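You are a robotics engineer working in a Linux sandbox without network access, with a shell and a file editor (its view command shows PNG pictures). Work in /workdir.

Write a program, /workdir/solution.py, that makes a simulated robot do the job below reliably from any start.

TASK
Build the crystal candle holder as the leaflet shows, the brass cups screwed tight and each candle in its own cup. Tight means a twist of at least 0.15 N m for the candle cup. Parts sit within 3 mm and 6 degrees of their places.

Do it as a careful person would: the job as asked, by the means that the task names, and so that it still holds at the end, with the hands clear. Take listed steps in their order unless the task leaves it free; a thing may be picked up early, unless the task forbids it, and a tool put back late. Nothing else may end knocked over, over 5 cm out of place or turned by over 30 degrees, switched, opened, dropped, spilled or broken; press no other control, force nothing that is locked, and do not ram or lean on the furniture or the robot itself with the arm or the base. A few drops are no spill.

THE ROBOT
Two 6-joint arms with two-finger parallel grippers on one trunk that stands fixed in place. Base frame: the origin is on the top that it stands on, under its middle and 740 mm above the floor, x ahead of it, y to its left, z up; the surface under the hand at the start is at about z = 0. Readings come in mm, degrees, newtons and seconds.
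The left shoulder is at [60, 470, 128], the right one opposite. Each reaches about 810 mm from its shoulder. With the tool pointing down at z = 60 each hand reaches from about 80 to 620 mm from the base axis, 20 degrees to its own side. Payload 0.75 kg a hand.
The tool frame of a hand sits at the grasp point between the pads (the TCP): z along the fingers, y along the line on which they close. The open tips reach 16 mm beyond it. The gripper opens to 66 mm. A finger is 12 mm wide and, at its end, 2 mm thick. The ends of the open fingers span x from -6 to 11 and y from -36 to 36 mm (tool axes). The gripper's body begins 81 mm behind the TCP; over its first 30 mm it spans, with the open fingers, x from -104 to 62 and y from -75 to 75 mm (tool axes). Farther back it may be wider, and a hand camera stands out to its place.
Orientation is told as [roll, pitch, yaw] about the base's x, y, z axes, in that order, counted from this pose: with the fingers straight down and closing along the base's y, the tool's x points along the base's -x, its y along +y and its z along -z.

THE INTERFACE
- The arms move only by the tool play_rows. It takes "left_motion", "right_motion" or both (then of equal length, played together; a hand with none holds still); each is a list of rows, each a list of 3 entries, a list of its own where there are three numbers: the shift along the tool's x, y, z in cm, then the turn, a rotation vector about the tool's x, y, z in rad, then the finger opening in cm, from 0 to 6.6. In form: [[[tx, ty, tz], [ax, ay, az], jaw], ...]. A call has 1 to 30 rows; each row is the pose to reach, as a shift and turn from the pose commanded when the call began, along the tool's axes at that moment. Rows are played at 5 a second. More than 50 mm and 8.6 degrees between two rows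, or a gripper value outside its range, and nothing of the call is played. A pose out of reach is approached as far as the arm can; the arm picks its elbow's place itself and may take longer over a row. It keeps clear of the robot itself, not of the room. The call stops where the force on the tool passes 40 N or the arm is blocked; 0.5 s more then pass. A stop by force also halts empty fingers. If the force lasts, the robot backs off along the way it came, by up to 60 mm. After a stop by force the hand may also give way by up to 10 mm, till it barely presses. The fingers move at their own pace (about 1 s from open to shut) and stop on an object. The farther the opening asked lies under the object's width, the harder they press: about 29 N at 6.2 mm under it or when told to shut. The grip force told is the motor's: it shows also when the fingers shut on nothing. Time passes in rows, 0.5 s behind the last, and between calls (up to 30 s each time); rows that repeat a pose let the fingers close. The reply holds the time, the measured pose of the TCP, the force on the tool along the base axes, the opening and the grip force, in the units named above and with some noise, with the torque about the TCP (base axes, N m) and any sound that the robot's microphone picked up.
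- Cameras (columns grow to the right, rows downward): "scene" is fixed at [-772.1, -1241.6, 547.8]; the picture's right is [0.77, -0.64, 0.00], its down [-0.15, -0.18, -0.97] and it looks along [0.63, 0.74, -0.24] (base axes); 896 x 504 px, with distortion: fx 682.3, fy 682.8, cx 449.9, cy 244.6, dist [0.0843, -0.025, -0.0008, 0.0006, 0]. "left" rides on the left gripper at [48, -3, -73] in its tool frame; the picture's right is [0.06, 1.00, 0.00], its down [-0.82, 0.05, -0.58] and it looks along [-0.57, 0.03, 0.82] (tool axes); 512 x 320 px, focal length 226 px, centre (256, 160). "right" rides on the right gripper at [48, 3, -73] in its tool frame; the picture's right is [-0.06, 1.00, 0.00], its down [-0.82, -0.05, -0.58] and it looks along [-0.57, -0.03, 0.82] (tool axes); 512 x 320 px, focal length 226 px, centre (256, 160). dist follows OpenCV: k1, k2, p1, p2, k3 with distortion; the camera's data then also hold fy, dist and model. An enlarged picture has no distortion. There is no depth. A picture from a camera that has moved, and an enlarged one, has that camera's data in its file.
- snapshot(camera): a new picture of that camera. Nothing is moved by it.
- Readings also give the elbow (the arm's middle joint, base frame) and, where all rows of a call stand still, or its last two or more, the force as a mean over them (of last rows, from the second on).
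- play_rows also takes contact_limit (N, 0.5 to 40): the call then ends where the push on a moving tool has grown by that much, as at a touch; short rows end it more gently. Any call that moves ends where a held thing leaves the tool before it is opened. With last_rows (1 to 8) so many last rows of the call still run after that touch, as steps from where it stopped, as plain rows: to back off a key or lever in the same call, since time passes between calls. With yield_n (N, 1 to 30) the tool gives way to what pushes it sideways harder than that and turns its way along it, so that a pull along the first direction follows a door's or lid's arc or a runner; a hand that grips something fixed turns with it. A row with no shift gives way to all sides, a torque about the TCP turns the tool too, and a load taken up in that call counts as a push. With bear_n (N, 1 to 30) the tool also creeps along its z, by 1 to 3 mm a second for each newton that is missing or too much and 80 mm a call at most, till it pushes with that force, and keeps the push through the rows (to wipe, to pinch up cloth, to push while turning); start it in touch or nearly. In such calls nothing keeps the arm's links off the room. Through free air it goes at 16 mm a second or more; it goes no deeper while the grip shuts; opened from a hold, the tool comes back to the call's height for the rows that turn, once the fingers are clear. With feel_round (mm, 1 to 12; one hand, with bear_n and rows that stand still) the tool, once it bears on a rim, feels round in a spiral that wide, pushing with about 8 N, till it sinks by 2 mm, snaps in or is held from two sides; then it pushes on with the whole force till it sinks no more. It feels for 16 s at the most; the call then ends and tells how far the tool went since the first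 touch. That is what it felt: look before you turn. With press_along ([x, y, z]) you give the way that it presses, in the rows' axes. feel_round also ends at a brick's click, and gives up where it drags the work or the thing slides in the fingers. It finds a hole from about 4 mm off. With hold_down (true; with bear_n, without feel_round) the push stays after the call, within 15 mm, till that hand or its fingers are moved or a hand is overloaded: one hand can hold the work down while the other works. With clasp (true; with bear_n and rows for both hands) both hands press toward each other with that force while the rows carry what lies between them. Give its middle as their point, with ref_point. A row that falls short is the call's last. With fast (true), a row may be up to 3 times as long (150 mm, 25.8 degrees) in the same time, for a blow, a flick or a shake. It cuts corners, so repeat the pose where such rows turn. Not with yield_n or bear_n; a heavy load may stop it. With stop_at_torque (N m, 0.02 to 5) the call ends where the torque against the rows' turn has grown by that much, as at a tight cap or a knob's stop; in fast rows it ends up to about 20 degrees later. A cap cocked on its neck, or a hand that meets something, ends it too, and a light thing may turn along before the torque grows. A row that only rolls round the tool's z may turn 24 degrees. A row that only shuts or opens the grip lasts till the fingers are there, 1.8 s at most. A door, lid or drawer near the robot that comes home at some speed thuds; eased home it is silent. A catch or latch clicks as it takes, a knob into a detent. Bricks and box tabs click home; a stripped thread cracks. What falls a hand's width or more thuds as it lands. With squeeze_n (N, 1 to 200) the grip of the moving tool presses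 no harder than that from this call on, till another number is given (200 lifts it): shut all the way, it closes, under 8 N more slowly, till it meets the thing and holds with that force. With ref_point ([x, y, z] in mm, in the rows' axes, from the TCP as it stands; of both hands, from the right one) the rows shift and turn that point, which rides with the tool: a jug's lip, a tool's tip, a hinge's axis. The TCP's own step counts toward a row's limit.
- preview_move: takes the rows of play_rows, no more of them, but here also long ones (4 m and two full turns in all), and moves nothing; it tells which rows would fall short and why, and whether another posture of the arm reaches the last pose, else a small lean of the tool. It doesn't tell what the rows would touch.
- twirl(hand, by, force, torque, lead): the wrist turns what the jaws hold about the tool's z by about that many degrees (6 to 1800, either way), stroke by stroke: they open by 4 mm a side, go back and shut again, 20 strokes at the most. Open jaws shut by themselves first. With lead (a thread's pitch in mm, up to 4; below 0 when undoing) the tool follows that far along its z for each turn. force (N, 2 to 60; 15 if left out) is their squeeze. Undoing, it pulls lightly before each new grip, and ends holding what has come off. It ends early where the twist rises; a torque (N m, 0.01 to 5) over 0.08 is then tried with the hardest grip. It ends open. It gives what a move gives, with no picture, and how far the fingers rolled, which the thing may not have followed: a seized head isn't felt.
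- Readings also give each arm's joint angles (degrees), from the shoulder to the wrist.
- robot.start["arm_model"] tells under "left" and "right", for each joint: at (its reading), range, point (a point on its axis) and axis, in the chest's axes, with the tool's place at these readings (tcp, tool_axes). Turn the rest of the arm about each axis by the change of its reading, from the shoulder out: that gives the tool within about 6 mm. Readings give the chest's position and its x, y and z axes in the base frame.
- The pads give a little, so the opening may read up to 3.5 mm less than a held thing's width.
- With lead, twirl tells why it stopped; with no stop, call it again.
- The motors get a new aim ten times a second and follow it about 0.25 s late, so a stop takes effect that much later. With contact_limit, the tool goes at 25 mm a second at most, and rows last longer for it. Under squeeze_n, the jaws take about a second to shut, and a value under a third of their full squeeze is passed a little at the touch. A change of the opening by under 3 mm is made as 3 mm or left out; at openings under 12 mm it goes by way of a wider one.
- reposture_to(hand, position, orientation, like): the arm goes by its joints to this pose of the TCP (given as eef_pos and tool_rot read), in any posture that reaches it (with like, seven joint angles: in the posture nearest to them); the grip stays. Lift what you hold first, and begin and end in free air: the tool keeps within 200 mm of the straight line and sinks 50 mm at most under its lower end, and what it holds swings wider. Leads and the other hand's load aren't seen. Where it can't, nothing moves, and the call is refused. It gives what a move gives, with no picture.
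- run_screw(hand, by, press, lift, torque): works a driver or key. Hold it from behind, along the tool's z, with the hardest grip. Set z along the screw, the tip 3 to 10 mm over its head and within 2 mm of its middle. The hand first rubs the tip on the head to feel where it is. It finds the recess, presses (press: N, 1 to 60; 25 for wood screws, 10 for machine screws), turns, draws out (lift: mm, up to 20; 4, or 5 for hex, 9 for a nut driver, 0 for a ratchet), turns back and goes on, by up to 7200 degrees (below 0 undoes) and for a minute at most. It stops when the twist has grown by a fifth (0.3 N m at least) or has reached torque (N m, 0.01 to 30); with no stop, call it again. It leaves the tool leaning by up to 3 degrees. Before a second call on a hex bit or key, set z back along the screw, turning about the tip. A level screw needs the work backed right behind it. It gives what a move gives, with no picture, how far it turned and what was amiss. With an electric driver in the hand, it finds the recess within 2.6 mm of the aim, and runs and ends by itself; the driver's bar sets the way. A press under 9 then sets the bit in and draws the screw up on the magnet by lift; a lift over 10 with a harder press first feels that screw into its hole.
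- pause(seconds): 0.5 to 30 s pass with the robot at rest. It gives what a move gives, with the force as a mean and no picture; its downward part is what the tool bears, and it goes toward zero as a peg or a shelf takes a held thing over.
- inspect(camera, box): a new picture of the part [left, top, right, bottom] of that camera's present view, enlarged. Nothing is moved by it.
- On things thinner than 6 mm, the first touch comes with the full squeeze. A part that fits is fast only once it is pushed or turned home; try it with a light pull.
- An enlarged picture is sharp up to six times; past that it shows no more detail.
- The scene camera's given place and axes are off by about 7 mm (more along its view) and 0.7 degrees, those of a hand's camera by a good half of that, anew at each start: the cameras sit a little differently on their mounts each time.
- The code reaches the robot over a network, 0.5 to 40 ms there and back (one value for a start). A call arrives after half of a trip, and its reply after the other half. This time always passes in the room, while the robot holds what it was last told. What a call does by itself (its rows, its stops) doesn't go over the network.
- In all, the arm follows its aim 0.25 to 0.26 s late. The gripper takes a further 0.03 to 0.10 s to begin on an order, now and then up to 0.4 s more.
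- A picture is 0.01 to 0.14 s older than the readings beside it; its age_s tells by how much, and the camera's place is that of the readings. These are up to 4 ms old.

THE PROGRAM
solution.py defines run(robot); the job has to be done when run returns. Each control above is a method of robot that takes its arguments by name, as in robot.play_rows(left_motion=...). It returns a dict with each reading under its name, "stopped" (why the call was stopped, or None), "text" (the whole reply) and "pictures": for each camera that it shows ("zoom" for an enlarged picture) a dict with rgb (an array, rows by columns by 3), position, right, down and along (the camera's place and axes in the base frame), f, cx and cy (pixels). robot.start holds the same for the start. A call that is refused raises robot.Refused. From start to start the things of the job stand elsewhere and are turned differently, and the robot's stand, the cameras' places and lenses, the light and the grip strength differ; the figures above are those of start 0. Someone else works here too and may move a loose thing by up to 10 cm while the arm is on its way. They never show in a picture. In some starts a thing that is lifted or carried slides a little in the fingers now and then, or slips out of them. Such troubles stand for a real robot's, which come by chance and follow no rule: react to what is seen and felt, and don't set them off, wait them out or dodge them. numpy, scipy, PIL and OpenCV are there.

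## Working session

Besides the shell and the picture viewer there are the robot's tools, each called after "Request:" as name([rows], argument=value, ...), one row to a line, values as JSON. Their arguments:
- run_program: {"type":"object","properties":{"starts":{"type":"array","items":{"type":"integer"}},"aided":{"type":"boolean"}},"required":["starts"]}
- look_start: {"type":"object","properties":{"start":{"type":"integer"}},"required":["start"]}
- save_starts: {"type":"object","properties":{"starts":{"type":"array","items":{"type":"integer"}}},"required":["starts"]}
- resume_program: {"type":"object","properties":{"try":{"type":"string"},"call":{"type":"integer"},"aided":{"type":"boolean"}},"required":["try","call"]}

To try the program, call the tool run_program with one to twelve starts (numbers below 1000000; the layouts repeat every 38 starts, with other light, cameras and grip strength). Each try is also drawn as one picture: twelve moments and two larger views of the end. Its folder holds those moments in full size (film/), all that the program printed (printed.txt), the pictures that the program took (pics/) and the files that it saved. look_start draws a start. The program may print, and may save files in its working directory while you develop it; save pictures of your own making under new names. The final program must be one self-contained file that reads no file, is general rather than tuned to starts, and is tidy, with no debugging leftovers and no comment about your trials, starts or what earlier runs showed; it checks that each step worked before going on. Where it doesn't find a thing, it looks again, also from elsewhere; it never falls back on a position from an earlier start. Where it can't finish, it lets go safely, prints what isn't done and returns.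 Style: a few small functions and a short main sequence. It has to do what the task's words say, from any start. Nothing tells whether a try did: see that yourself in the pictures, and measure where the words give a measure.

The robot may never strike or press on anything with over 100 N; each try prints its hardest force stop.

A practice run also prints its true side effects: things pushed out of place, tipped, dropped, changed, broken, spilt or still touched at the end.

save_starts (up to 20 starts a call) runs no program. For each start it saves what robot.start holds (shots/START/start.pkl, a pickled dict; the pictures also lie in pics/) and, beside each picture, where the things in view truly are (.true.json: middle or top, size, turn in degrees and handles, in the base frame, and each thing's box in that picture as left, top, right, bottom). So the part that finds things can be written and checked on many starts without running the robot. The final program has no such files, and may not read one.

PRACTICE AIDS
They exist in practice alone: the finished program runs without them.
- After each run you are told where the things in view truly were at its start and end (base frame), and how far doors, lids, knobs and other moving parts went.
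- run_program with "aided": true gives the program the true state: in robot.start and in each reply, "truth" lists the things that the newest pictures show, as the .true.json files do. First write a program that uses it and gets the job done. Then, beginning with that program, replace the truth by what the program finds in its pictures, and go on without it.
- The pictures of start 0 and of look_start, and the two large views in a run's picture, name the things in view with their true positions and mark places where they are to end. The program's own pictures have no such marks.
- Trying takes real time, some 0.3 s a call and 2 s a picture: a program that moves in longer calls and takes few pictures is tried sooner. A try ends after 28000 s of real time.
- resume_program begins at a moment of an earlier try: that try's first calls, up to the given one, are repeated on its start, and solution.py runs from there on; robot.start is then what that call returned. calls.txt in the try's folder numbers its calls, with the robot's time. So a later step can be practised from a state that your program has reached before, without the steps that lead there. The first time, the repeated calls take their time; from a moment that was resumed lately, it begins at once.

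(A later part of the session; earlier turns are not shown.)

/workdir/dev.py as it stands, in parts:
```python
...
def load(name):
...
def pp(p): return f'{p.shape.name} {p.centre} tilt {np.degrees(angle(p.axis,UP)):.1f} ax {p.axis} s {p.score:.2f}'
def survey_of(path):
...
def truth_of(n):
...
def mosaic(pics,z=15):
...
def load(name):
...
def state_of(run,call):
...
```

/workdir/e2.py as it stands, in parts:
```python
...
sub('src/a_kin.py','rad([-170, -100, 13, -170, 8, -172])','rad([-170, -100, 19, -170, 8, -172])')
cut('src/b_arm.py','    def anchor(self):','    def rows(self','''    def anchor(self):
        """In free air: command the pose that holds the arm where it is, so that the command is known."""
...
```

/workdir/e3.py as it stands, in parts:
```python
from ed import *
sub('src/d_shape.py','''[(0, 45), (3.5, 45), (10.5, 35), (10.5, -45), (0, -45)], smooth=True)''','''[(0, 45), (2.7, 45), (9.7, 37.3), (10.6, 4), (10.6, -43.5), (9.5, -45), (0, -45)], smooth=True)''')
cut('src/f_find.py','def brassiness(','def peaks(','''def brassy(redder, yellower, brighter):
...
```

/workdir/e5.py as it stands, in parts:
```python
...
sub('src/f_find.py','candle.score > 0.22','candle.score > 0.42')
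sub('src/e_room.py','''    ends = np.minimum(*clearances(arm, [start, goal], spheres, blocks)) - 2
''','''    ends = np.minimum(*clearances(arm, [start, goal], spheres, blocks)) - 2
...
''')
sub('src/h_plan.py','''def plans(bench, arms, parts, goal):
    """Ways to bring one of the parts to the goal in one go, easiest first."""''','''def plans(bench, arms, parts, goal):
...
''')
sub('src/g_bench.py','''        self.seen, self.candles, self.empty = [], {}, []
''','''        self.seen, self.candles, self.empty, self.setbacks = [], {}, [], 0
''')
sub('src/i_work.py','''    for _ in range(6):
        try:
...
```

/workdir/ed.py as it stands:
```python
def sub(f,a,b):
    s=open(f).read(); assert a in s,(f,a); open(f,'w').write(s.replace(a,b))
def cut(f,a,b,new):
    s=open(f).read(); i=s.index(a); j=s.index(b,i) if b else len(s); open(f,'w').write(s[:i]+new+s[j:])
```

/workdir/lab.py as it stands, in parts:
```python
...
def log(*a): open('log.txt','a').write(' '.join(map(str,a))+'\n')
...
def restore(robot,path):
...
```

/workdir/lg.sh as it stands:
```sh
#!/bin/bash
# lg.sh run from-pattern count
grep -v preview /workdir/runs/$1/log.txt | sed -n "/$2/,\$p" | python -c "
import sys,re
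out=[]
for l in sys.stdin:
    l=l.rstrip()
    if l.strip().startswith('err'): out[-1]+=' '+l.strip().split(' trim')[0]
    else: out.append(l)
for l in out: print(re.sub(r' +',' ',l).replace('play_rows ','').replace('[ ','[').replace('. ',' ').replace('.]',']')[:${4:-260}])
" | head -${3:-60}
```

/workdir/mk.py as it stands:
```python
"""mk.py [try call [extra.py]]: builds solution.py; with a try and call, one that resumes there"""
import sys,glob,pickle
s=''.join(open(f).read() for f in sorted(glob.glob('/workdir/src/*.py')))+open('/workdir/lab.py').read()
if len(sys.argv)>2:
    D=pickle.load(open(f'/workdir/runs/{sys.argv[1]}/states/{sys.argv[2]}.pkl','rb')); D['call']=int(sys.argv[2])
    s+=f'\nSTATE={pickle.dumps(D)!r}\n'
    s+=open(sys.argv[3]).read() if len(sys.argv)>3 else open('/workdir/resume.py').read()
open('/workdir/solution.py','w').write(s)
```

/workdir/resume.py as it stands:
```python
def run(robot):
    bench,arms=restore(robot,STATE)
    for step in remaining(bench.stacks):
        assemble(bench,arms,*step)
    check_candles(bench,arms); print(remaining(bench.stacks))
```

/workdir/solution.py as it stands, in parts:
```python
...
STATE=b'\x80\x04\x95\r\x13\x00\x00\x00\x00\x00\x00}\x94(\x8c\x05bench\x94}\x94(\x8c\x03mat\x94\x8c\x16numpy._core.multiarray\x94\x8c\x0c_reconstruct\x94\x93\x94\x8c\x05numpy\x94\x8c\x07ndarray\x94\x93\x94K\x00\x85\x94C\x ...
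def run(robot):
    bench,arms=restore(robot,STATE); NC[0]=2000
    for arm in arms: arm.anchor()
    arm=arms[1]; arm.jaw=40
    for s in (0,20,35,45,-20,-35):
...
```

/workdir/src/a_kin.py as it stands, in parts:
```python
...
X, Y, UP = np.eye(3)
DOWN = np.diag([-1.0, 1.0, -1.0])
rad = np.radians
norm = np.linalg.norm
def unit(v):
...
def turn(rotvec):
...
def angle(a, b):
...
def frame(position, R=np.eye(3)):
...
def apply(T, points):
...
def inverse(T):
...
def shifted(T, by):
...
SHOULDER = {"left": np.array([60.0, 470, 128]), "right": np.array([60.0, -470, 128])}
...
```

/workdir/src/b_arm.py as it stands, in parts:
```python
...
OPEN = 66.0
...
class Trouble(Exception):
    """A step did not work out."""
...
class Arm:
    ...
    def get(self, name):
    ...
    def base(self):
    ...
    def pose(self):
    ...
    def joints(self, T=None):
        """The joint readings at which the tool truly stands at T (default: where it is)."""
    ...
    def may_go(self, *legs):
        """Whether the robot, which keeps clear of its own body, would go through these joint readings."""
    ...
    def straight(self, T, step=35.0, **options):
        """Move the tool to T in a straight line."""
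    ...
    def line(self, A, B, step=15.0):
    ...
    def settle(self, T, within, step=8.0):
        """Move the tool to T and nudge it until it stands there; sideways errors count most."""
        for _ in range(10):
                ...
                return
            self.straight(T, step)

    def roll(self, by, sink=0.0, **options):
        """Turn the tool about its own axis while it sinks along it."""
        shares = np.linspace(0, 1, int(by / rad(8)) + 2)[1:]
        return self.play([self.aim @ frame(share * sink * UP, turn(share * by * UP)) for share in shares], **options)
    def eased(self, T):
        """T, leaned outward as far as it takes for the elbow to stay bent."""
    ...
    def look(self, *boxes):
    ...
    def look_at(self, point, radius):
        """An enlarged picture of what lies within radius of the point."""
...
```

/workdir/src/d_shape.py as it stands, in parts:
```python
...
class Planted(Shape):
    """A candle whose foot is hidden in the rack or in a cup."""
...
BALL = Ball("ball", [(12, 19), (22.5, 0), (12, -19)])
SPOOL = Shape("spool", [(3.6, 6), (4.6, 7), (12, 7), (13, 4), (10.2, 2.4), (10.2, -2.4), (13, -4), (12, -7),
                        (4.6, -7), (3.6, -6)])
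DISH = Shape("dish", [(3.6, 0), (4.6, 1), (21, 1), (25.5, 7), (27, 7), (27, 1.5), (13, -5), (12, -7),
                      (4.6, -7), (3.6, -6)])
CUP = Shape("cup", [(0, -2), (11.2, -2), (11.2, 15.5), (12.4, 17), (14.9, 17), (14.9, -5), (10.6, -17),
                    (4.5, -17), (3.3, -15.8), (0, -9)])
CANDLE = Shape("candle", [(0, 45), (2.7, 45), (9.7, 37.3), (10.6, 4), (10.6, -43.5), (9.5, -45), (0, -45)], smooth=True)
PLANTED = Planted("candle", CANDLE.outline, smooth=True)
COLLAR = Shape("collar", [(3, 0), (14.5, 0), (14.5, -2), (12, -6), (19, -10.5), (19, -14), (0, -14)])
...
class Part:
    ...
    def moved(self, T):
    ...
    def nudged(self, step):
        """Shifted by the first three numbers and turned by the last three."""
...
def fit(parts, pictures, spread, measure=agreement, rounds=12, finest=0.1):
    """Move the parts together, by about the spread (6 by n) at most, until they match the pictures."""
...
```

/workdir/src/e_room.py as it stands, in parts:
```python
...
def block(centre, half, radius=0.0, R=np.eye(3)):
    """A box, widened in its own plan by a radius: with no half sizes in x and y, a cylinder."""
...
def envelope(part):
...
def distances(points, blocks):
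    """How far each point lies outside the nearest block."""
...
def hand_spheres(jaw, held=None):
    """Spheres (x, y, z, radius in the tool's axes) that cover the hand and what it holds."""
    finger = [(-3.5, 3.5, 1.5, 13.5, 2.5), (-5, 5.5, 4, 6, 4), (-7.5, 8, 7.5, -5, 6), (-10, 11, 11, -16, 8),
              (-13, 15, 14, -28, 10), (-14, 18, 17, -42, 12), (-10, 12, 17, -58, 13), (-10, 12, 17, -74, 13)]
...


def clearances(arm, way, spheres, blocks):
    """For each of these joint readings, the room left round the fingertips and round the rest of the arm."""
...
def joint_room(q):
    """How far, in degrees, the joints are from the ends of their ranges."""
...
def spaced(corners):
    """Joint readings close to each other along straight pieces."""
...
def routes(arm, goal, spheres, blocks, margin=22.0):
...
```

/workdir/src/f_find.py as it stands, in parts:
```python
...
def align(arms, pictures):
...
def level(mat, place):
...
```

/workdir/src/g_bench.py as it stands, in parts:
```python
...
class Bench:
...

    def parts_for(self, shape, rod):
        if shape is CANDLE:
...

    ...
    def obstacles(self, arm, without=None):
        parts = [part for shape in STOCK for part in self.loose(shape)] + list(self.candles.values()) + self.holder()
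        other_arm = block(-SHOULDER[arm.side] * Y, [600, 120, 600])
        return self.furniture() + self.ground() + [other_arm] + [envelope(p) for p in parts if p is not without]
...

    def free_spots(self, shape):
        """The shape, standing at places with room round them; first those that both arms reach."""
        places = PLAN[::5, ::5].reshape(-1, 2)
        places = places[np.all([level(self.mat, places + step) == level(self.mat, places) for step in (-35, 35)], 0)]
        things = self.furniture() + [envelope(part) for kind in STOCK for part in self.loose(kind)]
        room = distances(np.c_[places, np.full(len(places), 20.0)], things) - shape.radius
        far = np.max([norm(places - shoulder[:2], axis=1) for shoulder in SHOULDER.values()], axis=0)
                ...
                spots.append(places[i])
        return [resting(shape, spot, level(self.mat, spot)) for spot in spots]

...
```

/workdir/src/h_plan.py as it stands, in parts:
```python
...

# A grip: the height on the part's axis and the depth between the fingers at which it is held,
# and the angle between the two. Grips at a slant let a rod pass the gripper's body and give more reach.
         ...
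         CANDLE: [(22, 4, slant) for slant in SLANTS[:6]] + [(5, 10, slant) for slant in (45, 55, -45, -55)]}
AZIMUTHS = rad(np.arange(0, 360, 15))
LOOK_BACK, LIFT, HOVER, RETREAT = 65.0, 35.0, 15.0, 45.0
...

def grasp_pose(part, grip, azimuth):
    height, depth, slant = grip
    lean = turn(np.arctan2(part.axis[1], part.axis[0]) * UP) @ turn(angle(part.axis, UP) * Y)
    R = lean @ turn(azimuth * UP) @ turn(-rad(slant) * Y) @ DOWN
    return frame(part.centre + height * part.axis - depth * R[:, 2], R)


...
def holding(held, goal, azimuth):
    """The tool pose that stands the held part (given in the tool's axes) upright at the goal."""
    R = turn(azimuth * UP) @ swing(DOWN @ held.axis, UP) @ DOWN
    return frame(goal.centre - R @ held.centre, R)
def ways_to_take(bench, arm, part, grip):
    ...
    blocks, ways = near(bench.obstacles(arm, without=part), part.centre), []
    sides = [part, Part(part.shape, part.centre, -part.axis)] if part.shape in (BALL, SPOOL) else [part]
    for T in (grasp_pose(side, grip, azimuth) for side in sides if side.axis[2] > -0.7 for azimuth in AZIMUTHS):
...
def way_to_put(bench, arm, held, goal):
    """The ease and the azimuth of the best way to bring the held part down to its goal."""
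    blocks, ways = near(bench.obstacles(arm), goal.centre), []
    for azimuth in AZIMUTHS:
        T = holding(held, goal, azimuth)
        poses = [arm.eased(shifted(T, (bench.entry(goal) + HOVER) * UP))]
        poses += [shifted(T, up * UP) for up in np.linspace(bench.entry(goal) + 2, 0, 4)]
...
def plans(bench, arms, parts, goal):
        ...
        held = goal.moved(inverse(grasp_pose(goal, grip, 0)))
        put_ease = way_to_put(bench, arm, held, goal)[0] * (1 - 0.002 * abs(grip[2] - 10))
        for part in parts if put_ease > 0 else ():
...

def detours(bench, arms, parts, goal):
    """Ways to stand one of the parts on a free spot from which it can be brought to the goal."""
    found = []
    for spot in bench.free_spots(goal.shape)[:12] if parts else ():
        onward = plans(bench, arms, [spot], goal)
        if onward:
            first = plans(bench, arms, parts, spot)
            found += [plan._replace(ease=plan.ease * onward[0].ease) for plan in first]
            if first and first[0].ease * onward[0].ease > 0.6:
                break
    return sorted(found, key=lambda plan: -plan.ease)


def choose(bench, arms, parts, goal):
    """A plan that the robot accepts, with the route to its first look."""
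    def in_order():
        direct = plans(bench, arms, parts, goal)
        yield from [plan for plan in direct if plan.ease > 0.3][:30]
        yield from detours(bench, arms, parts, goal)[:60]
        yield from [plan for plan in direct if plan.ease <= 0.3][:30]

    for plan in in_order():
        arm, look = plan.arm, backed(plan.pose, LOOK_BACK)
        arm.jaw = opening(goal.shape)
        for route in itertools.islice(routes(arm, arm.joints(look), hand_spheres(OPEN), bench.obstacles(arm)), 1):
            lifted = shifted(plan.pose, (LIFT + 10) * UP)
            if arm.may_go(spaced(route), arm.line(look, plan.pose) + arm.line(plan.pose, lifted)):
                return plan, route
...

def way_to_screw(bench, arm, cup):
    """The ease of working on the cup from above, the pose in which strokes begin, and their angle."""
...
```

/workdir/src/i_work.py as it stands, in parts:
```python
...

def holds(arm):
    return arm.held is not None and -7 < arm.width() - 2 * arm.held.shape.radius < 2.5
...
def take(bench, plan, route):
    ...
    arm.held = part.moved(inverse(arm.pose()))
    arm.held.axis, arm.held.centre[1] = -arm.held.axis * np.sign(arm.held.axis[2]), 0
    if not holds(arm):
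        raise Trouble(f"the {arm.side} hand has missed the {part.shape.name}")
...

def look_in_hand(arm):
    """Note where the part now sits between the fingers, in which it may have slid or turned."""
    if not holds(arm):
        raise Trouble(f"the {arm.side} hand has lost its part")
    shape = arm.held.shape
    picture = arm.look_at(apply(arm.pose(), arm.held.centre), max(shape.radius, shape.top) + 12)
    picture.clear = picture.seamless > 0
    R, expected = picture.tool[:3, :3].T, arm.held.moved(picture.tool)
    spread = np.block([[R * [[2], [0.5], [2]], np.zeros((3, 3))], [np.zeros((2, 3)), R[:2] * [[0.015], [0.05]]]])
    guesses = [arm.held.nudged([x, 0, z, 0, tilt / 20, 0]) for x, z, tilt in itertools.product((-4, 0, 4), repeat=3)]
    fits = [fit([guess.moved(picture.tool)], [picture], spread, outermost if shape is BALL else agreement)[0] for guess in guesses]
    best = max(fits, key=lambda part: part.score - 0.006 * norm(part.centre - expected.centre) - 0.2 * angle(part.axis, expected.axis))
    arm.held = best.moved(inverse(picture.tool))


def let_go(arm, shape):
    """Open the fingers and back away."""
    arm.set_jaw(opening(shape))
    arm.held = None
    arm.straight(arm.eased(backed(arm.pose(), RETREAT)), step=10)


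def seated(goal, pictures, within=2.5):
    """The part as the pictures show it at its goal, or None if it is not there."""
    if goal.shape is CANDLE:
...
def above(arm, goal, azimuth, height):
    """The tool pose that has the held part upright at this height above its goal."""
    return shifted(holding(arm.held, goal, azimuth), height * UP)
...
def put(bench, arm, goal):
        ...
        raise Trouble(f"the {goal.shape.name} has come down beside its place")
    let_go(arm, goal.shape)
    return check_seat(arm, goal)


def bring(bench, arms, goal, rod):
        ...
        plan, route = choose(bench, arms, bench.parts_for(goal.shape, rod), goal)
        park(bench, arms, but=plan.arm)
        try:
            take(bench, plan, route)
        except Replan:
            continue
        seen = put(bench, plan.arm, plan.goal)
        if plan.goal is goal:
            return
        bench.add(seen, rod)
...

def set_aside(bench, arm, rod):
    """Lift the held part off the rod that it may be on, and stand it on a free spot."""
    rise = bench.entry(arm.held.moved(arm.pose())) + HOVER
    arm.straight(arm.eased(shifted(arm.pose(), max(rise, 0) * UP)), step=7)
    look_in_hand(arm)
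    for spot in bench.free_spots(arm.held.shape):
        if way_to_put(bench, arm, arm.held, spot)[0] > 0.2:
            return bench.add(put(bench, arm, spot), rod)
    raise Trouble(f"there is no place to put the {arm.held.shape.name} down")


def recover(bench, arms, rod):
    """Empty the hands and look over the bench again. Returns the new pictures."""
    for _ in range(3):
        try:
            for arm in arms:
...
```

```bash
cd /workdir && ./lg.sh 028_start42 "call 363" 22 330 2>/dev/null; ./lg.sh 028_start31 "call 298" 18 330 2>/dev/null
```

```text
STEP spool tall call 363 real 358
 #364 t371 l pause {'seconds': 0.5} r0 p[380 180 158] q[-48 5 99 14 60 -39] F[0.1 0.3 -1.9] M[-0.04 -0.04 -0.01] w58.8
 #365 t372 l reposture_to r0 p[381 179.2 158.5] q[-48 5 99 14 60 -39] F[1.3 0.5 -0.8] M[-0.04 -0.02 -0.03] w58.8
 #366 t373 r pause {'seconds': 0.5} r0 p[348.7 -474.8 319.5] q[-0 -15 88 0 101 -0] F[-1 0.3 -1.5] M[0 -0.04 0.01] w66.0
 #367 t374 r reposture_to r0 p[348.1 -474.8 319.5] q[-0 -15 88 0 101 -0] F[-0.9 -0.8 -2.3] M[0.05 -0.09 0 ] w66.0
 plan 0.39 left spool [175.2 423.5 7 ] ax [0 0 1] s 0.33 slant 30 -> [399.5 73.2 139.5]
 #369 t378 l r12 p[210 412.1 75.3] q[-20 -7 135 -0 82 -5] F[3.8 -1.2 0.3] M[0.07 -0.02 0 ] w39.6 err [-0.9 -1.8 1.2]
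 locate spool [174.6 424.2 6.9] ax [0 0 1] s 0.52 moved [-0.64 0.75 -0.1 ]
 #371 t379 l r3 p[192.9 419.8 40.3] q[-19 -4 141 -0 73 -4] F[1.7 0 1.7] M[0.02 0.06 0.09] w39.6 err [1.8 0 1 ]
 locate spool [174.6 424.1 7 ] ax [0 0 1] s 0.49 moved [0 -0.11 0.09]
 #373 t380 l r4 p[179.7 424.4 18 ] q[-19 -2 145 -0 67 -4] F[0.9 -0.6 2.2] M[-0.01 0.06 0.02] w39.6 err [0.8 1.5 0.2]
 #374 t381 l r1 p[179 422.7 17.4] q[-20 -2 145 -0 67 -4] F[0.7 0.4 2 ] M[0.02 0.03 -0.09] w39.6 err [0.1 -0.3 -0.3]
 #375 t382 l {'squeeze_n': 200} r1 p[178.2 423.1 17 ] q[-20 -2 145 -0 67 -4] F[1.4 1.4 6.5] M[-0.06 -0.09 -0.01] w23.8
 #376 t384 l r4 p[176.6 423.4 38.1] q[-20 -6 144 -0 72 -4] F[-0.3 0.6 -11.5] M[-0.09 -0.17 0 ] w23.8 ["left hand out of reach, approached as far as the arm can: row 3 (row 3: the arm would meet the robot's body; short by 4.0 mm and 0.0 degrees)"]
 #377 t385 l pause {'seconds': 0.5} r0 p[176.7 423.4 38.3] q[-20 -7 144 -0 72 -4] F[-0.6 -0.3 -9.5] M[-0.09 -0.24 0 ] w23.8
 !! take: the left arm was stopped: out of reach
RECOVER
 #379 t386 l pause {'seconds': 0.5} r0 p[176.8 423.4 38.4] q[-20 -7 144 -0 72 -4] F[-0.8 -0.4 -11.4] M[-0.07 -0.2 -0.01] w23.8
 #381 t387 l r3 p[178.4 422.5 56.2] q[-20 -10 143 -0 77 -4] F[0 -0.5 -4.3] M[-0.01 -0.1 0 ] w23.8 err [1.6 -0.9 2.8]
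 in hand spool [-3.6 0.3 11.1] ax [0.81 -0 -0.59] s 0.51 moved [-1.82 0.28 0.58] [-0.18 -22.8 -0.16] world spool [176.1 423.3 44.7] ax [-0.39 0.11 0.91] s 0.51
 #383 t394 l pause {'seconds': 0.5} r0 p[179.2 422.5 57.4] q[-20 -10 143 -0 77 -4] F[-0.7 -1.1 -1.8] M[-0.01 -0.05 0.04] w23.8
 #385 t396 l r3 p[179.3 422.7 73.5] q[-20 -13 141 -0 81 -5] F[0.1 0.6 -2.9] M[-0.04 0 -0.04] w23.8 err [0.2 0.2 1.1]
STEP ball tall call 298 real 308
 #299 t292 l pause {'seconds': 0.5} r0 p[296.9 173.4 137.6] q[-50 6 100 -4 74 146] F[0.8 -0.7 -2.2] M[-0.06 -0.01 -0.01] w40.1
 #300 t293 l reposture_to r0 p[297.2 173.5 137.7] q[-50 6 100 -4 74 146] F[0.7 0.3 -0.2] M[0.01 0.03 -0.03] w40.1
 #301 t294 r pause {'seconds': 0.5} r0 p[347.9 -476.8 321 ] q[-0 -15 89 0 100 0] F[1.1 -0.1 -0.1] M[0 0 -0.02] w65.9
 #302 t295 r reposture_to r0 p[347.9 -476.8 321.1] q[-0 -15 89 0 100 0] F[-0.7 0.4 -0.7] M[-0.04 -0.04 0.01] w65.9
 plan 0.95 left ball [232.1 454.3 18.9] ax [0 0 1] s 0.25 slant 35 -> [298.2 73.7 113.5]
 #304 t303 l r30 p[267.6 336.6 119.4] q[-46 -6 122 14 82 -60] F[2.1 -1.8 -0.3] M[0.02 0.04 0.01] w59.1
 #305 t306 l r12 p[234.4 411.1 77.8] q[-44 -10 139 21 76 -144] F[1.3 -1.5 1.1] M[0.02 0.01 0.01] w59.1 err [2.4 -2.4 0.8]
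 locate ball [232.6 455.3 18.7] ax [0 0 1] s 0.46 moved [0.51 1.03 -0.12]
 #307 t307 l r3 p[232.5 436.7 45.4] q[-40 -7 145 24 67 -145] F[0.1 -0.9 1.8] M[0.01 0.12 -0.01] w59.1 err [-0.1 -0.8 1.3]
 locate ball [232.7 455.4 18.4] ax [0 0 1] s 0.43 moved [0.1 0.16 -0.31]
 #309 t308 l r4 p[232.7 450.3 25.5] q[-37 -4 148 27 61 -146] F[-0.4 -0.7 1.5] M[0.02 0.04 0.02] w59.1 ["left hand out of reach, approached as far as the arm can: row 4 (row 4: the arm would meet the robot's body; short by 4.0 mm and 0.0 degrees)"]
 #310 t309 l pause {'seconds': 0.5} r0 p[232.6 450.5 25.3] q[-37 -4 148 27 61 -146] F[0.1 -1.3 2.2] M[0.01 0.04 0.02] w59.1
 #311 t310 l reposture_to r0 p[232.7 450.6 25.4] q[-37 -4 148 27 61 -147] F[-0.8 0.5 -0.3] M[-0.12 0.02 -0.03] w59.1
 !! take: the left arm was stopped: out of reach
RECOVER
 #312 t311 l pause {'seconds': 0.5} r0 p[232.8 450.5 25.4] q[-37 -4 148 27 61 -147] F[0.3 0.9 -0.4] M[-0.02 0.04 -0.01] w59.1
 #313 t312 l reposture_to r0 p[232.8 450.5 25.4] q[-37 -4 148 27 61 -147] F[0.6 0.7 0.7] M[-0.06 0.02 0.01] w59.1
```

```bash
cd /workdir && cat > ih.py <<'E'
import re,glob,sys,numpy as np,collections
D=collections.defaultdict(list)
for pat in sys.argv[1:]:
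  for f in sorted(glob.glob(f'runs/{pat}*/log.txt')):
    first=False
    for l in open(f):
        if l.startswith('  plan'): first=True
        if l.startswith('  in hand') and first:
            first=False
            m=re.match(r'  in hand (\w+) \[(.*?)\] ax \[(.*?)\] s (\S+) moved \[(.*?)\] \[(.*?)\]',l)
            c,ax,mv,rot=(np.array(m[i].split(),float) for i in(2,3,5,6))
            s=np.degrees(np.arctan2(-ax[0],-ax[2]))-rot[1]
            D[m[1]].append((round(s),rot[1],mv[0],mv[2],float(m[4])))
for k in('spool','dish','cup','candle','ball'):
    print(k,' '.join(f'{s}:{r:.0f}'+(f'({x:.0f},{z:.0f})' if np.hypot(x,z)>2.5 else '') for s,r,x,z,_ in sorted(D[k])))
E
python ih.py 026 028
```

```text
spool -31:-23 -15:-0 -15:0 0:-1 0:-1 0:-1 0:-1 0:-1 0:-0 0:-0 0:1 0:1 0:1 0:2 0:2 15:-0 15:-0 15:0 15:1 35:-3(-2,3) 35:-1 35:-0 35:-0 35:-0 35:0 35:0 35:0 35:0 36:-0 55:-0(3,2)
dish -31:1 -30:0 -30:0 -14:-0 0:-0 0:-0 0:-0 0:-0 0:-0 0:-0 0:-0 0:0 0:0 0:0 0:0 0:0 0:0 0:0 0:0 0:0 0:0 0:0 0:0 15:-0 15:-0 15:-0 15:-0 15:-0 15:-0 15:-0 15:0 25:0 26:0 35:0 45:-0 55:-4
cup -15:0 0:-0 0:0 0:0 14:0 15:-3(6,8) 15:-0 15:-0 15:-0 15:-0 15:-0 15:-0 15:-0 15:-0 15:0 15:0 15:0 15:0(-2,2) 15:0 15:1 25:-0 25:-0 35:-0 35:-0 35:0 45:0 45:0 55:-2 55:-1 55:-1
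candle 15:-2(2,-2) 15:-2(-2,2) 15:-1 15:-0 15:-0 15:-0 15:0 15:2 15:7 15:8(3,2) 25:-2(-1,3) 25:-1(-1,3) 25:-0 25:-0 25:-0(-2,3) 36:-2
ball -30:-2 -15:-2 0:3 14:2 15:-13 15:-13 15:-13 15:-13 15:-11 15:-8 15:-7 15:-7 15:-7 15:-6 15:-6 15:-6 15:1 15:1 15:2 15:3 15:3 15:5 15:5 15:6 25:-1(-2,1) 25:-0 25:0(-2,1) 35:-1(-2,2) 35:-1 35:-0 35:-0 35:0 35:0 35:0 35:0 35:0 35:0 35:0 35:0 35:1 35:1 35:1 35:1 35:1(-2,2) 35:1 35:1 35:2 45:-0 55:-3 55:-1 55:-0 55:-0 55:0 55:0 55:0 55:1 55:1 55:1
```

```bash
cd /workdir && cp -r src src_bak028 && python - <<'E'
from ed import *
sub('src/e_room.py','finger = [(-3.5, 3.5, 1.5, 13.5, 2.5), (-5, 5.5, 4, 6, 4),','finger = [(-5, 10, 1.5, 15, 1.2), (-5, 8, 4, 6, 4),')
cut('src/h_plan.py','# A grip:','AZIMUTHS =','''# A grip: a height on the part's axis, that point's x and z in the tool's axes, and the angle between axis and tool.
# Grips at a slant let a rod pass the gripper's body, give more reach, and stand a lying part up.
SLANTS = (0, 15, -15, 25, -30, 35, 45, 55)
SHALLOW = [(np.clip(slant / 8, 0, 4.5), min(11, 8.5 + abs(slant) / 10), slant) for slant in SLANTS]
STEEP = [(0, 10.5, 45), (0, 10.5, 55), (4.5, 11, -45), (4.5, 11, -55), (0, 10, 75), (2, 9, -75)]
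GRIPS = {BALL: [(0, 0, 6, slant) for slant in SLANTS], SPOOL: [(4, *grip) for grip in SHALLOW + STEEP[2:]],
         DISH: [(4.2, *grip) for grip in SHALLOW],
         CUP: [(7, 0, 7, slant) for slant in SLANTS] + [(7, *grip) for grip in STEEP[2:]],
         CANDLE: [(22, 0, 4, slant) for slant in SLANTS[:6]] + [(5, *grip) for grip in STEEP]}
''')
sub('src/h_plan.py','''    height, depth, slant = grip
    lean = turn(np.arctan2(part.axis[1], part.axis[0]) * UP) @ turn(angle(part.axis, UP) * Y)
    R = lean @ turn(azimuth * UP) @ turn(-rad(slant) * Y) @ DOWN
    return frame(part.centre + height * part.axis - depth * R[:, 2], R)
''','''    height, x, z, slant = grip
    R = lean(part.axis) @ turn(azimuth * UP) @ turn(-rad(slant) * Y) @ DOWN
    return frame(part.centre + height * part.axis - R @ [x, 0, z], R)
''')
sub('src/h_plan.py','''def grasp_pose(''','''def lean(axis):
    return turn(np.arctan2(axis[1], axis[0]) * UP) @ turn(angle(axis, UP) * Y)


def grasp_pose(''')
sub('src/h_plan.py','''    """The tool pose that stands the held part (given in the tool's axes) upright at the goal."""
    R = turn(azimuth * UP)''','''    """The tool pose that has the held part (given in the tool's axes) at the goal."""
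    R = lean(goal.axis) @ turn(azimuth * UP)''')
sub('src/h_plan.py','abs(grip[2] - 10)','abs(grip[3] - 10)')
sub('src/h_plan.py','''        T = holding(held, goal, azimuth)
''','''        T = holding(held, goal, azimuth)
''')
cut('src/h_plan.py','def detours(','def way_to_screw(','''def detours(bench, arms, parts, goal):
    """Ways to put one of the parts on a free spot, upright or lying, from which it can be brought to the goal."""
    found, spots = [], bench.free_spots(goal.shape)[:12]
    if any(part.axis[2] < 0.5 for part in parts):
        spots += bench.free_spots(goal.shape, tilt=90)[:24]
    for spot in spots if parts else ():
        onward = plans(bench, arms, [spot], goal)
        if onward:
            first = plans(bench, arms, parts, spot)
            found += [plan._replace(ease=plan.ease * onward[0].ease) for plan in first]
            if first and first[0].ease * onward[0].ease > 0.6:
                break
    return sorted(found, key=lambda plan: -plan.ease)


def candidates(bench, arms, parts, goal):
    """Plans in the order in which they are tried, each with the room that it is to leave to the arm's own base."""
    direct = plans(bench, arms, parts, goal)
    easy = [plan for plan in direct if plan.ease > 0.3][:30]
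    yield from ((plan, 12) for plan in easy)
    others = detours(bench, arms, parts, goal)[:60] + [plan for plan in direct if plan.ease <= 0.3][:30]
    yield from ((plan, 12) for plan in others)
    yield from ((plan, 0) for plan in easy + others)


''')
sub('src/i_work.py','''def holds(arm):''','''def choose(bench, arms, parts, goal):
    """A plan that the robot accepts, with the route to its first look."""
    for plan, margin in candidates(bench, arms, parts, goal):
        arm = plan.arm
        park(bench, arms, but=arm)
        arm.jaw, look = opening(goal.shape), backed(plan.pose, LOOK_BACK)
        T = shifted(plan.pose, margin * unit((SHOULDER[arm.side] - plan.part.centre) * [1, 1, 0]))
        for route in itertools.islice(routes(arm, arm.joints(look), hand_spheres(OPEN), bench.obstacles(arm)), 1):
            if arm.may_go(spaced(route), arm.line(look, T) + arm.line(T, shifted(T, (LIFT + 10) * UP))):
                return plan, route
    raise Trouble(f"no {goal.shape.name} is within reach")


def holds(arm):''')
sub('src/i_work.py','''        park(bench, arms, but=plan.arm)
        try:
            take''','''        try:
            take''')
sub('src/i_work.py','''    arm.held.axis, arm.held.centre[1] = -arm.held.axis * np.sign(arm.held.axis[2]), 0
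''','''    arm.held.centre[1] = 0
    if part.shape in SYMMETRIC and arm.held.axis[2] > 0:
        arm.held.axis = -arm.held.axis
''')
sub('src/i_work.py','if part.shape in (BALL, SPOOL) else','if part.shape in SYMMETRIC else')
sub('src/h_plan.py','if part.shape in (BALL, SPOOL) else','if part.shape in SYMMETRIC else')
sub('src/d_shape.py','PLANTED = Planted(','SYMMETRIC = (BALL, SPOOL)  # the same either way up\nPLANTED = Planted(')
cut('src/i_work.py','def look_in_hand(','def let_go(','''def look_in_hand(arm):
    """Note where the part now sits between the fingers, in which it may have slid or turned."""
    if not holds(arm):
        raise Trouble(f"the {arm.side} hand has lost its part")
    shape = arm.held.shape
    picture = arm.look_at(apply(arm.pose(), arm.held.centre), max(shape.radius, shape.top) + 15)
    picture.clear = picture.seamless > 0
    R, expected = picture.tool[:3, :3].T, arm.held.moved(picture.tool)
    spread = np.block([[R * [[2], [0.5], [2]], np.zeros((3, 3))], [np.zeros((2, 3)), R[:2] * [[0.015], [0.05]]]])

    def best_of(*offsets):
        guesses = [arm.held.nudged([x, 0, z, 0, tilt, 0]).moved(picture.tool) for x, z, tilt in itertools.product(*offsets)]
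        return max((fit([guess], [picture], spread, outermost if shape is BALL else agreement)[0] for guess in guesses), key=worth)

    def worth(part):
        return part.score - 0.006 * norm(part.centre - expected.centre) - 0.2 * angle(part.axis, expected.axis)

    best = best_of((-4, 0, 4), (-4, 0, 4), (-0.2, 0, 0.2))
    if best.score < 0.36 or norm(best.centre - expected.centre) > 4:
        best = max(best, best_of(range(-12, 13, 4), range(-8, 21, 4), (-0.4, -0.2, 0, 0.2, 0.4)), key=worth)
    arm.held = best.moved(inverse(picture.tool))


''')
cut('src/i_work.py','def set_aside(','def recover(','''def set_aside(bench, arm, rod):
    """Lift the held part off the rod that it may be on, and put it on a free spot, as upright as can be."""
    rise = bench.entry(arm.held.moved(arm.pose())) + HOVER
    with contextlib.suppress(Trouble):
        arm.straight(arm.eased(shifted(arm.pose(), max(rise, 0) * UP)), step=7)
    look_in_hand(arm)
    for tilt in (0, 20, 90, 45):
        for spot in bench.free_spots(arm.held.shape, tilt)[:40]:
            if way_to_put(bench, arm, arm.held, spot)[0] > 0.2:
                put(bench, arm, spot)
                return bench.add(spot, rod)
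    raise Trouble(f"there is no place to put the {arm.held.shape.name} down")


''')
sub('src/i_work.py','''    let_go(arm, goal.shape)
    return check_seat(arm, goal)
''','''    let_go(arm, goal.shape)
''')
sub('src/i_work.py','''        seen = put(bench, plan.arm, plan.goal)
''','''        put(bench, plan.arm, plan.goal)
        seen = check_seat(plan.arm, plan.goal)
''')
sub('src/i_work.py','has the held part upright at this height','has the held part at this height')
sub('src/g_bench.py','''    def free_spots(self, shape):
        """The shape, standing at places with room round them; first those that both arms reach."""''','''    def free_spots(self, shape, tilt=0):
        """The shape, standing or tilted, at places with room round them; first those that both arms reach."""''')
sub('src/g_bench.py','''[envelope(part) for kind in STOCK for part in self.loose(kind)]
        room = distances(np.c_[places, np.full(len(places), 20.0)], things) - shape.radius''','''[envelope(part) for part in self.lying_about()]
        room = distances(np.c_[places, np.full(len(places), 20.0)], things) - max(shape.radius, shape.top)''')
sub('src/g_bench.py','''        return [resting(shape, spot, level(self.mat, spot)) for spot in spots]''','''        azimuths = rad(np.arange(0, 360, 60) if tilt else [0])
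        return [resting(shape, spot, level(self.mat, spot), azimuth, rad(tilt)) for spot in spots for azimuth in azimuths]''')
sub('src/g_bench.py','''        parts = [part for shape in STOCK for part in self.loose(shape)] + list(self.candles.values()) + self.holder()
''','''        parts = self.lying_about() + self.holder()
''')
sub('src/g_bench.py','''    def parts_for(''','''    def lying_about(self):
        return [part for shape in STOCK for part in self.loose(shape)] + list(self.candles.values())

    def parts_for(''')
sub('src/b_arm.py','''                return
            self.straight(T, step)
''','''                return
            self.straight(T, step)
            if self.get("contact_force")[2] > 14:
                return
''')
sub('src/b_arm.py','"""Move the tool to T and nudge it until it stands there; sideways errors count most."""','"""Move the tool to T and nudge it until it stands there or bears on something; sideways errors count most."""')
E
cat > t1.py <<'E'
from dev import *
for run,call,shape,rod in [('028_start79',825,CUP,'tall'),('028_start31',1102,CUP,None),('028_start42',363,SPOOL,'tall'),('028_start51',243,SPOOL,None)]:
    B,arms=state_of(run,call); B.setbacks=0
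    rod=pickle.load(open(f'runs/{run}/states/{call}.pkl','rb'))['step'][1]
    goal=B.seat(shape,rod,raised=3.5*(shape is CUP)); parts=B.parts_for(shape,rod)
    print(run,rod,[pp(p) for p in parts]); t=time.time()
    for i,(p,m) in enumerate(candidates(B,arms,parts,goal)):
        if i in(0,1,5,20): print('  ',i,f'{p.ease:.2f}',p.arm.side,p.part.centre,'slant',np.degrees(angle(-p.pose[:3,2],p.part.axis)).round(),'->',p.goal.centre,p.goal.axis,f't{time.time()-t:.0f}')
        if i>20: break
E
python t1.py
```

```text
028_start79 tall ['cup [ 144.75 -315.37   14.9 ] tilt 90.0 ax [-0.07 -1.    0.  ] s 0.32']
   0 0.48 right [ 144.75 -315.37   14.9 ] slant 75.0 -> [251.86  26.98 213.  ] [0. 0. 1.] t2
   1 0.32 right [ 144.75 -315.37   14.9 ] slant 75.0 -> [251.86  26.98 213.  ] [0. 0. 1.] t2
   5 0.12 right [ 144.75 -315.37   14.9 ] slant 75.0 -> [120.  150.   23.9] [ 0.5  -0.87  0.  ] t99
   20 0.09 right [ 144.75 -315.37   14.9 ] slant 75.0 -> [160.   60.   23.9] [-0.5   0.87  0.  ] t99
028_start31 tall ['cup [ 87.92 -80.02  14.27] tilt 90.0 ax [-1.    0.07  0.  ] s 0.29']
028_start42 tall ['spool [175.22 423.46   7.  ] tilt 0.0 ax [0. 0. 1.] s 0.33']
   0 0.63 left [175.22 423.46   7.  ] slant 30.0 -> [399.46  73.23 139.5 ] [0. 0. 1.] t2
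   1 0.62 left [175.22 423.46   7.  ] slant 30.0 -> [399.46  73.23 139.5 ] [0. 0. 1.] t2
   5 0.42 left [175.22 423.46   7.  ] slant 30.0 -> [110.  40.   7.] [0. 0. 1.] t40
   20 0.41 left [175.22 423.46   7.  ] slant 30.0 -> [180. 100.   7.] [0. 0. 1.] t40
028_start51 tall ['spool [393.37 289.04  15.94] tilt 0.0 ax [0. 0. 1.] s 0.45', 'spool [123.11 139.18   7.15] tilt 0.0 ax [0. 0. 1.] s 0.38', 'spool [108.25 217.23   6.96] tilt 0.0 ax [0. 0. 1.] s 0.38']
   0 0.65 left [123.11 139.18   7.15] slant 35.0 -> [358.49  24.41  87.5 ] [0. 0. 1.] t2
   1 0.65 left [123.11 139.18   7.15] slant 35.0 -> [358.49  24.41  87.5 ] [0. 0. 1.] t2
   5 0.65 left [123.11 139.18   7.15] slant 35.0 -> [358.49  24.41  87.5 ] [0. 0. 1.] t2
   20 0.64 left [108.25 217.23   6.96] slant 35.0 -> [358.49  24.41  87.5 ] [0. 0. 1.] t2
```

```bash
cd /workdir && cat > t2.py <<'E'
from dev import *
B,arms=state_of('028_start31',1102); B.setbacks=0
p=B.parts_for(CUP,'tall')[0]
print(pp(p),B.mat,[r.centre for r in B.rods.values()],B.slots[1].centre)
p=resting(CUP,p.centre[:2],0,np.pi-.07,np.pi/2); B.seen=[p]
for grip in [(7,0,7,45),(7,0,7,55),(7,0,8,75),(7,0,8,90),(7,0,8,-90),(5,0,8,105),(5,0,8,-105),(5,0,8,120),(5,0,8,-120),(7,2,9,-75),(7,4.5,11,-55)]:
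    print(grip,[[round(w[0],2) for w in ways_to_take(B,a,p,grip)] for a in arms])
a=arms[1]; blocks=near(B.obstacles(a,without=p),p.centre)
for grip in [(7,0,7,55),(7,0,8,75),(7,0,8,90),(7,0,8,-90)]:
  for az in AZIMUTHS:
    T=grasp_pose(p,grip,az)
    if T[2,2]<-.5:
        poses=[backed(T, LOOK_BACK), backed(T, 30), backed(T, 12), T, shifted(T, LIFT * UP)]
        way=np.array([a.joints(T) for T in poses]); print(grip,np.degrees(az).round(),np.degrees(way[3]).round(),joint_room(way).min().round(),[r.min().round(1) for r in clearances(a,way,hand_spheres(44),blocks)])
E
python t2.py; python - <<'E'
import sys; sys.path.insert(0,'/workdir')
from dev import *
for t in truth_of(31):
    if 'cup' in t['name']: print(t)
E
```

```text
cup [ 87.92 -80.02  14.27] tilt 90.0 ax [-1.    0.07  0.  ] s 0.29 [[ 126. -240.]
 [ 392.  386.]] [array([298.31, 173.34, 149.74]), array([298.13,  73.34, 201.74]), array([297.95, -26.66,  97.74])] [168.15  -8.28  59.31]
(7, 0, 7, 45) [[], []]
(7, 0, 7, 55) [[], []]
(7, 0, 8, 75) [[], []]
(7, 0, 8, 90) [[], []]
(7, 0, 8, -90) [[], []]
(5, 0, 8, 105) [[], []]
(5, 0, 8, -105) [[np.float64(0.73)], [np.float64(0.73)]]
(5, 0, 8, 120) [[], []]
(5, 0, 8, -120) [[], []]
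(7, 2, 9, -75) [[], []]
(7, 4.5, 11, -55) [[], []]
(7, 0, 7, 55) 0.0 [101.  23. 106. -30.  67. -53.] 45.0 [np.float64(4.3), np.float64(-50.1)]
(7, 0, 7, 55) 15.0 [ 99.  30.  95. -24.  81. -67.] 33.0 [np.float64(-1.5), np.float64(-56.8)]
(7, 0, 7, 55) 30.0 [ 98.  38.  84. -21.  95. -79.] 18.0 [np.float64(-6.2), np.float64(-75.0)]
(7, 0, 7, 55) 45.0 [ 97.  47.  72. -20. 109. -89.] 2.0 [np.float64(-9.6), np.float64(-66.9)]
(7, 0, 7, 55) 315.0 [108.  17. 133. -82.  51.  24.] 39.0 [np.float64(-9.6), np.float64(-8.1)]
(7, 0, 7, 55) 330.0 [105.  16. 126. -60.  49.  -7.] 41.0 [np.float64(-6.2), np.float64(-2.1)]
(7, 0, 7, 55) 345.0 [103.  18. 117. -42.  56. -34.] 48.0 [np.float64(-1.5), np.float64(-24.3)]
(7, 0, 8, 75) 0.0 [ 92.  18. 108. -11.  58. -72.] 50.0 [np.float64(5.6), np.float64(-21.9)]
(7, 0, 8, 75) 15.0 [ 91.  26.  95.  -7.  76. -80.] 38.0 [np.float64(-0.2), np.float64(-60.7)]
(7, 0, 8, 75) 30.0 [ 90.  36.  82.  -5.  94. -85.] 18.0 [np.float64(-5.0), np.float64(-62.6)]
(7, 0, 8, 75) 45.0 [ 90.  47.  68.  -5. 111. -90.] -3.0 [np.float64(-8.6), np.float64(-56.9)]
(7, 0, 8, 75) 315.0 [  96.    8.  142. -110.   27.   38.] 17.0 [np.float64(-8.6), np.float64(-4.5)]
(7, 0, 8, 75) 330.0 [ 95.   7. 132. -52.  25. -24.] 17.0 [np.float64(-5.0), np.float64(3.3)]
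(7, 0, 8, 75) 345.0 [ 93.  11. 121. -22.  40. -58.] 32.0 [np.float64(-0.2), np.float64(1.7)]
(7, 0, 8, 90) 0.0 [ 84.  16. 109.   7.  55. -91.] 47.0 [np.float64(6.7), np.float64(-4.1)]
(7, 0, 8, 90) 15.0 [ 84.  25.  95.   7.  75. -90.] 39.0 [np.float64(0.9), np.float64(-50.2)]
(7, 0, 8, 90) 30.0 [ 84.  36.  81.   7.  93. -90.] 18.0 [np.float64(-4.1), np.float64(-59.3)]
(7, 0, 8, 90) 45.0 [ 84.  47.  67.   7. 112. -90.] -4.0 [np.float64(-7.9), np.float64(-59.1)]
(7, 0, 8, 90) 60.0 [ 84.  59.  52.   7. 130. -90.] -28.0 [np.float64(-10.6), np.float64(-44.2)]
(7, 0, 8, 90) 300.0 [ 84.  13. 151. 186.  46.  90.] -16.0 [np.float64(-10.6), np.float64(-10.1)]
(7, 0, 8, 90) 315.0 [ 84.   5. 144. 186.  16.  91.] -16.0 [np.float64(-7.9), np.float64(-2.8)]
(7, 0, 8, 90) 330.0 [ 84.   5. 134.   8.  12. -92.] 4.0 [np.float64(-4.1), np.float64(5.4)]
(7, 0, 8, 90) 345.0 [ 84.   9. 122.   7.  34. -91.] 26.0 [np.float64(0.9), np.float64(13.8)]
(7, 0, 8, -90) 135.0 [ 84.   5. 144. 186.  16. -89.] -16.0 [np.float64(-7.9), np.float64(-2.8)]
(7, 0, 8, -90) 150.0 [ 84.   5. 134.   8.  12.  88.] 4.0 [np.float64(-4.1), np.float64(5.4)]
(7, 0, 8, -90) 165.0 [ 84.   9. 122.   7.  34.  89.] 26.0 [np.float64(0.9), np.float64(13.8)]
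(7, 0, 8, -90) 180.0 [ 84.  16. 109.   7.  55.  89.] 47.0 [np.float64(6.7), np.float64(1.6)]
(7, 0, 8, -90) 195.0 [84. 25. 95.  7. 75. 90.] 39.0 [np.float64(0.9), np.float64(-20.5)]
(7, 0, 8, -90) 210.0 [84. 36. 81.  7. 93. 90.] 18.0 [np.float64(-4.1), np.float64(-25.4)]
(7, 0, 8, -90) 225.0 [ 84.  47.  67.   7. 112.  90.] -4.0 [np.float64(-7.9), np.float64(-25.7)]
(7, 0, 8, -90) 240.0 [ 84.  59.  52.   7. 130.  90.] -28.0 [np.float64(-10.6), np.float64(-25.2)]
{'name': 'candle cup', 'centre': [147.0, -209.0, 26.0], 'size': [30.0, 30.0, 34.0], 'yaw': 52.0, 'tilt': 0, 'foot_top_z': [9.0, 43.0]}
```

```bash
cd /workdir && ls runs/028_start31 runs/028_start31/film | head -40; grep "stock cup" runs/028_start31/log.txt | head; python - <<'E'
from dev import *
arms,pics=survey_of('runs/028_start31/survey.pkl')
align(arms,pics)
O=mosaic(pics,15)[:330,60:330]
cv2.imwrite('v/m.png',cv2.resize(O,None,fx=2.5,fy=2.5,interpolation=cv2.INTER_CUBIC)[:600])
E
```

```text
runs/028_start31:
calls.txt
film
film.png
log.txt
looks
pics
printed.txt
solution.py
states
stock1037.pkl
stock1278.pkl
stock483.pkl
survey.pkl

runs/028_start31/film:
00_0s.png
01_55s.png
02_121s.png
03_201s.png
04_308s.png
05_441s.png
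06_673s.png
07_878s.png
08_1086s.png
09_1352s.png
10_1603s.png
11_1926s.png
  stock cup [ 213.9 -202.4   25.8] ax [0. 0. 1.] s 0.48
  stock cup [ 144.7 -210.4   25.6] ax [0. 0. 1.] s 0.40
  stock cup [ 88.2 -80.2  14.5] ax [-1.    0.07  0.  ] s 0.35
  stock cup [ 144.8 -210.5   25.5] ax [0. 0. 1.] s 0.45
  stock cup [ 213.9 -202.5   25.7] ax [0. 0. 1.] s 0.42
  stock cup [ 88.2 -80.3  14.5] ax [-1.    0.08  0.  ] s 0.31
  stock cup [ 213.8 -202.7   25.5] ax [0. 0. 1.] s 0.43
  stock cup [ 87.9 -80.   14.3] ax [-1.    0.07  0.  ] s 0.29
  stock cup [ 88.1 -80.3  14.7] ax [-1.    0.07  0.  ] s 0.35
  stock cup [ 88.2 -80.2  14.9] ax [-1.    0.08  0.  ] s 0.32
```

View /workdir/v/m.png

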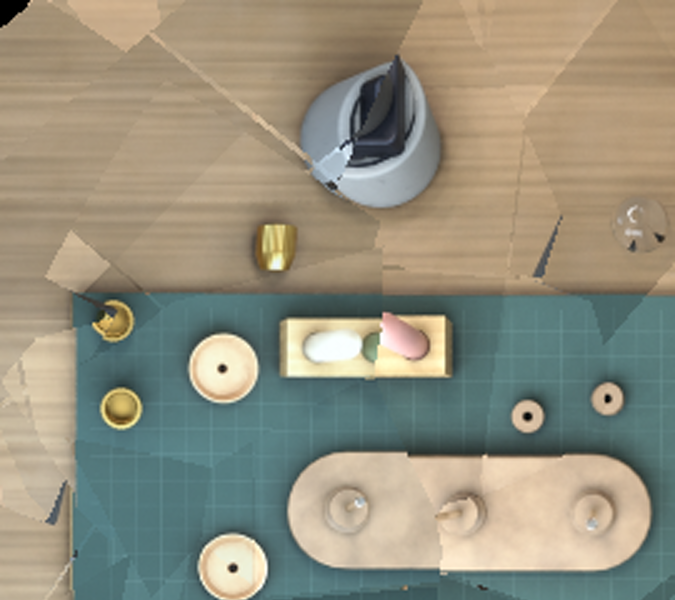

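```bash
cd /workdir && python - <<'E'
from ed import *
sub('src/h_plan.py','''(0, 10, 75), (2, 9, -75)]
''','''(0, 10, 75), (2, 9.5, -75)]
CROSSWISE = [(2, 9.5, slant) for slant in (90, -90, 105, -105)]
''')
sub('src/h_plan.py','[(7, *grip) for grip in STEEP[2:]]','[(7, *grip) for grip in STEEP[2:] + CROSSWISE]')
sub('src/h_plan.py','[(5, *grip) for grip in STEEP]','[(5, *grip) for grip in STEEP + CROSSWISE]')
sub('src/h_plan.py','''    blocks, ways = near(bench.obstacles(arm), goal.centre), []
    for azimuth in AZIMUTHS:
        T = holding(held, goal, azimuth)
''','''    blocks, ways = near(bench.obstacles(arm), goal.centre), [(0.0, 0.0)]
    for azimuth in AZIMUTHS:
        T = holding(held, goal, azimuth)
        if T[2, 2] > -0.15:
            continue
''')
sub('src/h_plan.py','(1 - 0.002 * abs(grip[3] - 10))','(1 - 0.002 * abs(grip[3] - 10)) * (0.6 if goal.axis[2] > 0.5 and abs(grip[3]) > 60 else 1)')
E
python t1.py 2>&1 | head -11
```

```text
028_start79 tall ['cup [ 144.75 -315.37   14.9 ] tilt 90.0 ax [-0.07 -1.    0.  ] s 0.32']
   0 0.55 right [ 144.75 -315.37   14.9 ] slant 105.0 -> [120.  100.   23.9] [-0.5   0.87  0.  ] t107
   1 0.33 right [ 144.75 -315.37   14.9 ] slant 90.0 -> [120.  150.   23.9] [-1.  0.  0.] t107
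   5 0.27 right [ 144.75 -315.37   14.9 ] slant 105.0 -> [120.  150.   23.9] [-0.5   0.87  0.  ] t107
   20 0.18 right [ 144.75 -315.37   14.9 ] slant 90.0 -> [120.  100.   23.9] [ 0.5  -0.87  0.  ] t107
028_start31 tall ['cup [ 87.92 -80.02  14.27] tilt 90.0 ax [-1.    0.07  0.  ] s 0.29']
   0 0.53 right [ 87.92 -80.02  14.27] slant 105.0 -> [ 170.  -160.    23.9] [1. 0. 0.] t107
   1 0.53 right [ 87.92 -80.02  14.27] slant 105.0 -> [ 170.  -160.    23.9] [-1.  0.  0.] t107
   5 0.52 right [ 87.92 -80.02  14.27] slant 90.0 -> [ 170.  -160.    23.9] [-1.  0.  0.] t107
   20 0.28 right [ 87.92 -80.02  14.27] slant 90.0 -> [ 170.  -160.    23.9] [-0.5  -0.87  0.  ] t107
028_start42 tall ['spool [175.22 423.46   7.  ] tilt 0.0 ax [0. 0. 1.] s 0.33']
```

```bash
cd /workdir && cat > one.py <<'E'
def run(robot):
    bench,arms=restore(robot,STATE)
    for step in remaining(bench.stacks)[:1]:
        assemble(bench,arms,*step)
E
python mk.py 028_start79 825 one.py
```

```text
(no output)
```

Request:
resume_program(try="028_start79", call=825)

```text
start 79: the program ran to its end; ended at 1246 s after 94 calls; force stops 0; side effects: none; picture: runs/030_start79/film.png
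truly, at the start (base frame, mm): crystal ball middle [121.0, 138.0, 28.0], turned 132.0 degrees; crystal ball middle [290.0, 280.0, 28.0], turned 91.0 degrees; drip dish middle [182.0, -206.0, 16.0], turned 130.0 degrees; green candle middle [120.0, -57.0, 59.0], turned -90.0 degrees; spool spacer middle [129.0, 52.0, 16.0], turned 171.0 degrees; crystal ball middle [-65.0, 207.0, 19.0], turned -147.0 degrees; spool spacer middle [360.0, 267.0, 12.0], turned -86.0 degrees; crystal ball middle [197.0, 392.0, 19.0], turned 106.0 degrees; drip dish middle [67.0, -275.0, 12.0], turned -80.0 degrees; cream candle middle [120.0, -102.0, 59.0], turned -90.0 degrees; crystal ball middle [377.0, 401.0, 19.0], turned -30.0 degrees; drip dish middle [377.0, -264.0, 7.0], turned 159.0 degrees; pink candle middle [120.0, -12.0, 59.0], turned -90.0 degrees; candle cup middle [5.0, -123.0, 17.0], turned 169.0 degrees; candle cup middle [143.0, -317.0, 15.0], turned -4.0 degrees; candle cup middle [285.0, -234.0, 26.0], turned 14.0 degrees
truly, at the end (base frame, mm): crystal ball middle [249.0, 24.0, 62.0], turned -18.0 degrees; spool spacer middle [250.0, 24.0, 88.0], turned 84.0 degrees; crystal ball middle [250.0, 124.0, 62.0], turned 81.0 degrees; drip dish middle [250.0, 124.0, 140.0], turned 57.0 degrees; green candle middle [120.0, -57.0, 59.0], turned -90.0 degrees; crystal ball middle [250.0, 24.0, 166.0], turned -83.0 degrees; spool spacer middle [250.0, 124.0, 88.0], turned 7.0 degrees; crystal ball middle [250.0, 25.0, 114.0], turned -162.0 degrees; spool spacer middle [250.0, 24.0, 140.0], turned 93.0 degrees; crystal ball middle [250.0, 124.0, 114.0], turned -104.0 degrees; drip dish middle [250.0, 24.0, 192.0], turned -137.0 degrees; cream candle middle [120.0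, -102.0, 59.0], turned -90.0 degrees; crystal ball middle [250.0, -76.0, 62.0], turned -45.0 degrees; drip dish middle [251.0, -75.0, 88.0], turned -65.0 degrees; pink candle middle [120.0, -12.0, 59.0], turned -90.0 degrees; candle cup middle [250.0, 124.0, 158.0], turned 165.0 degrees
```

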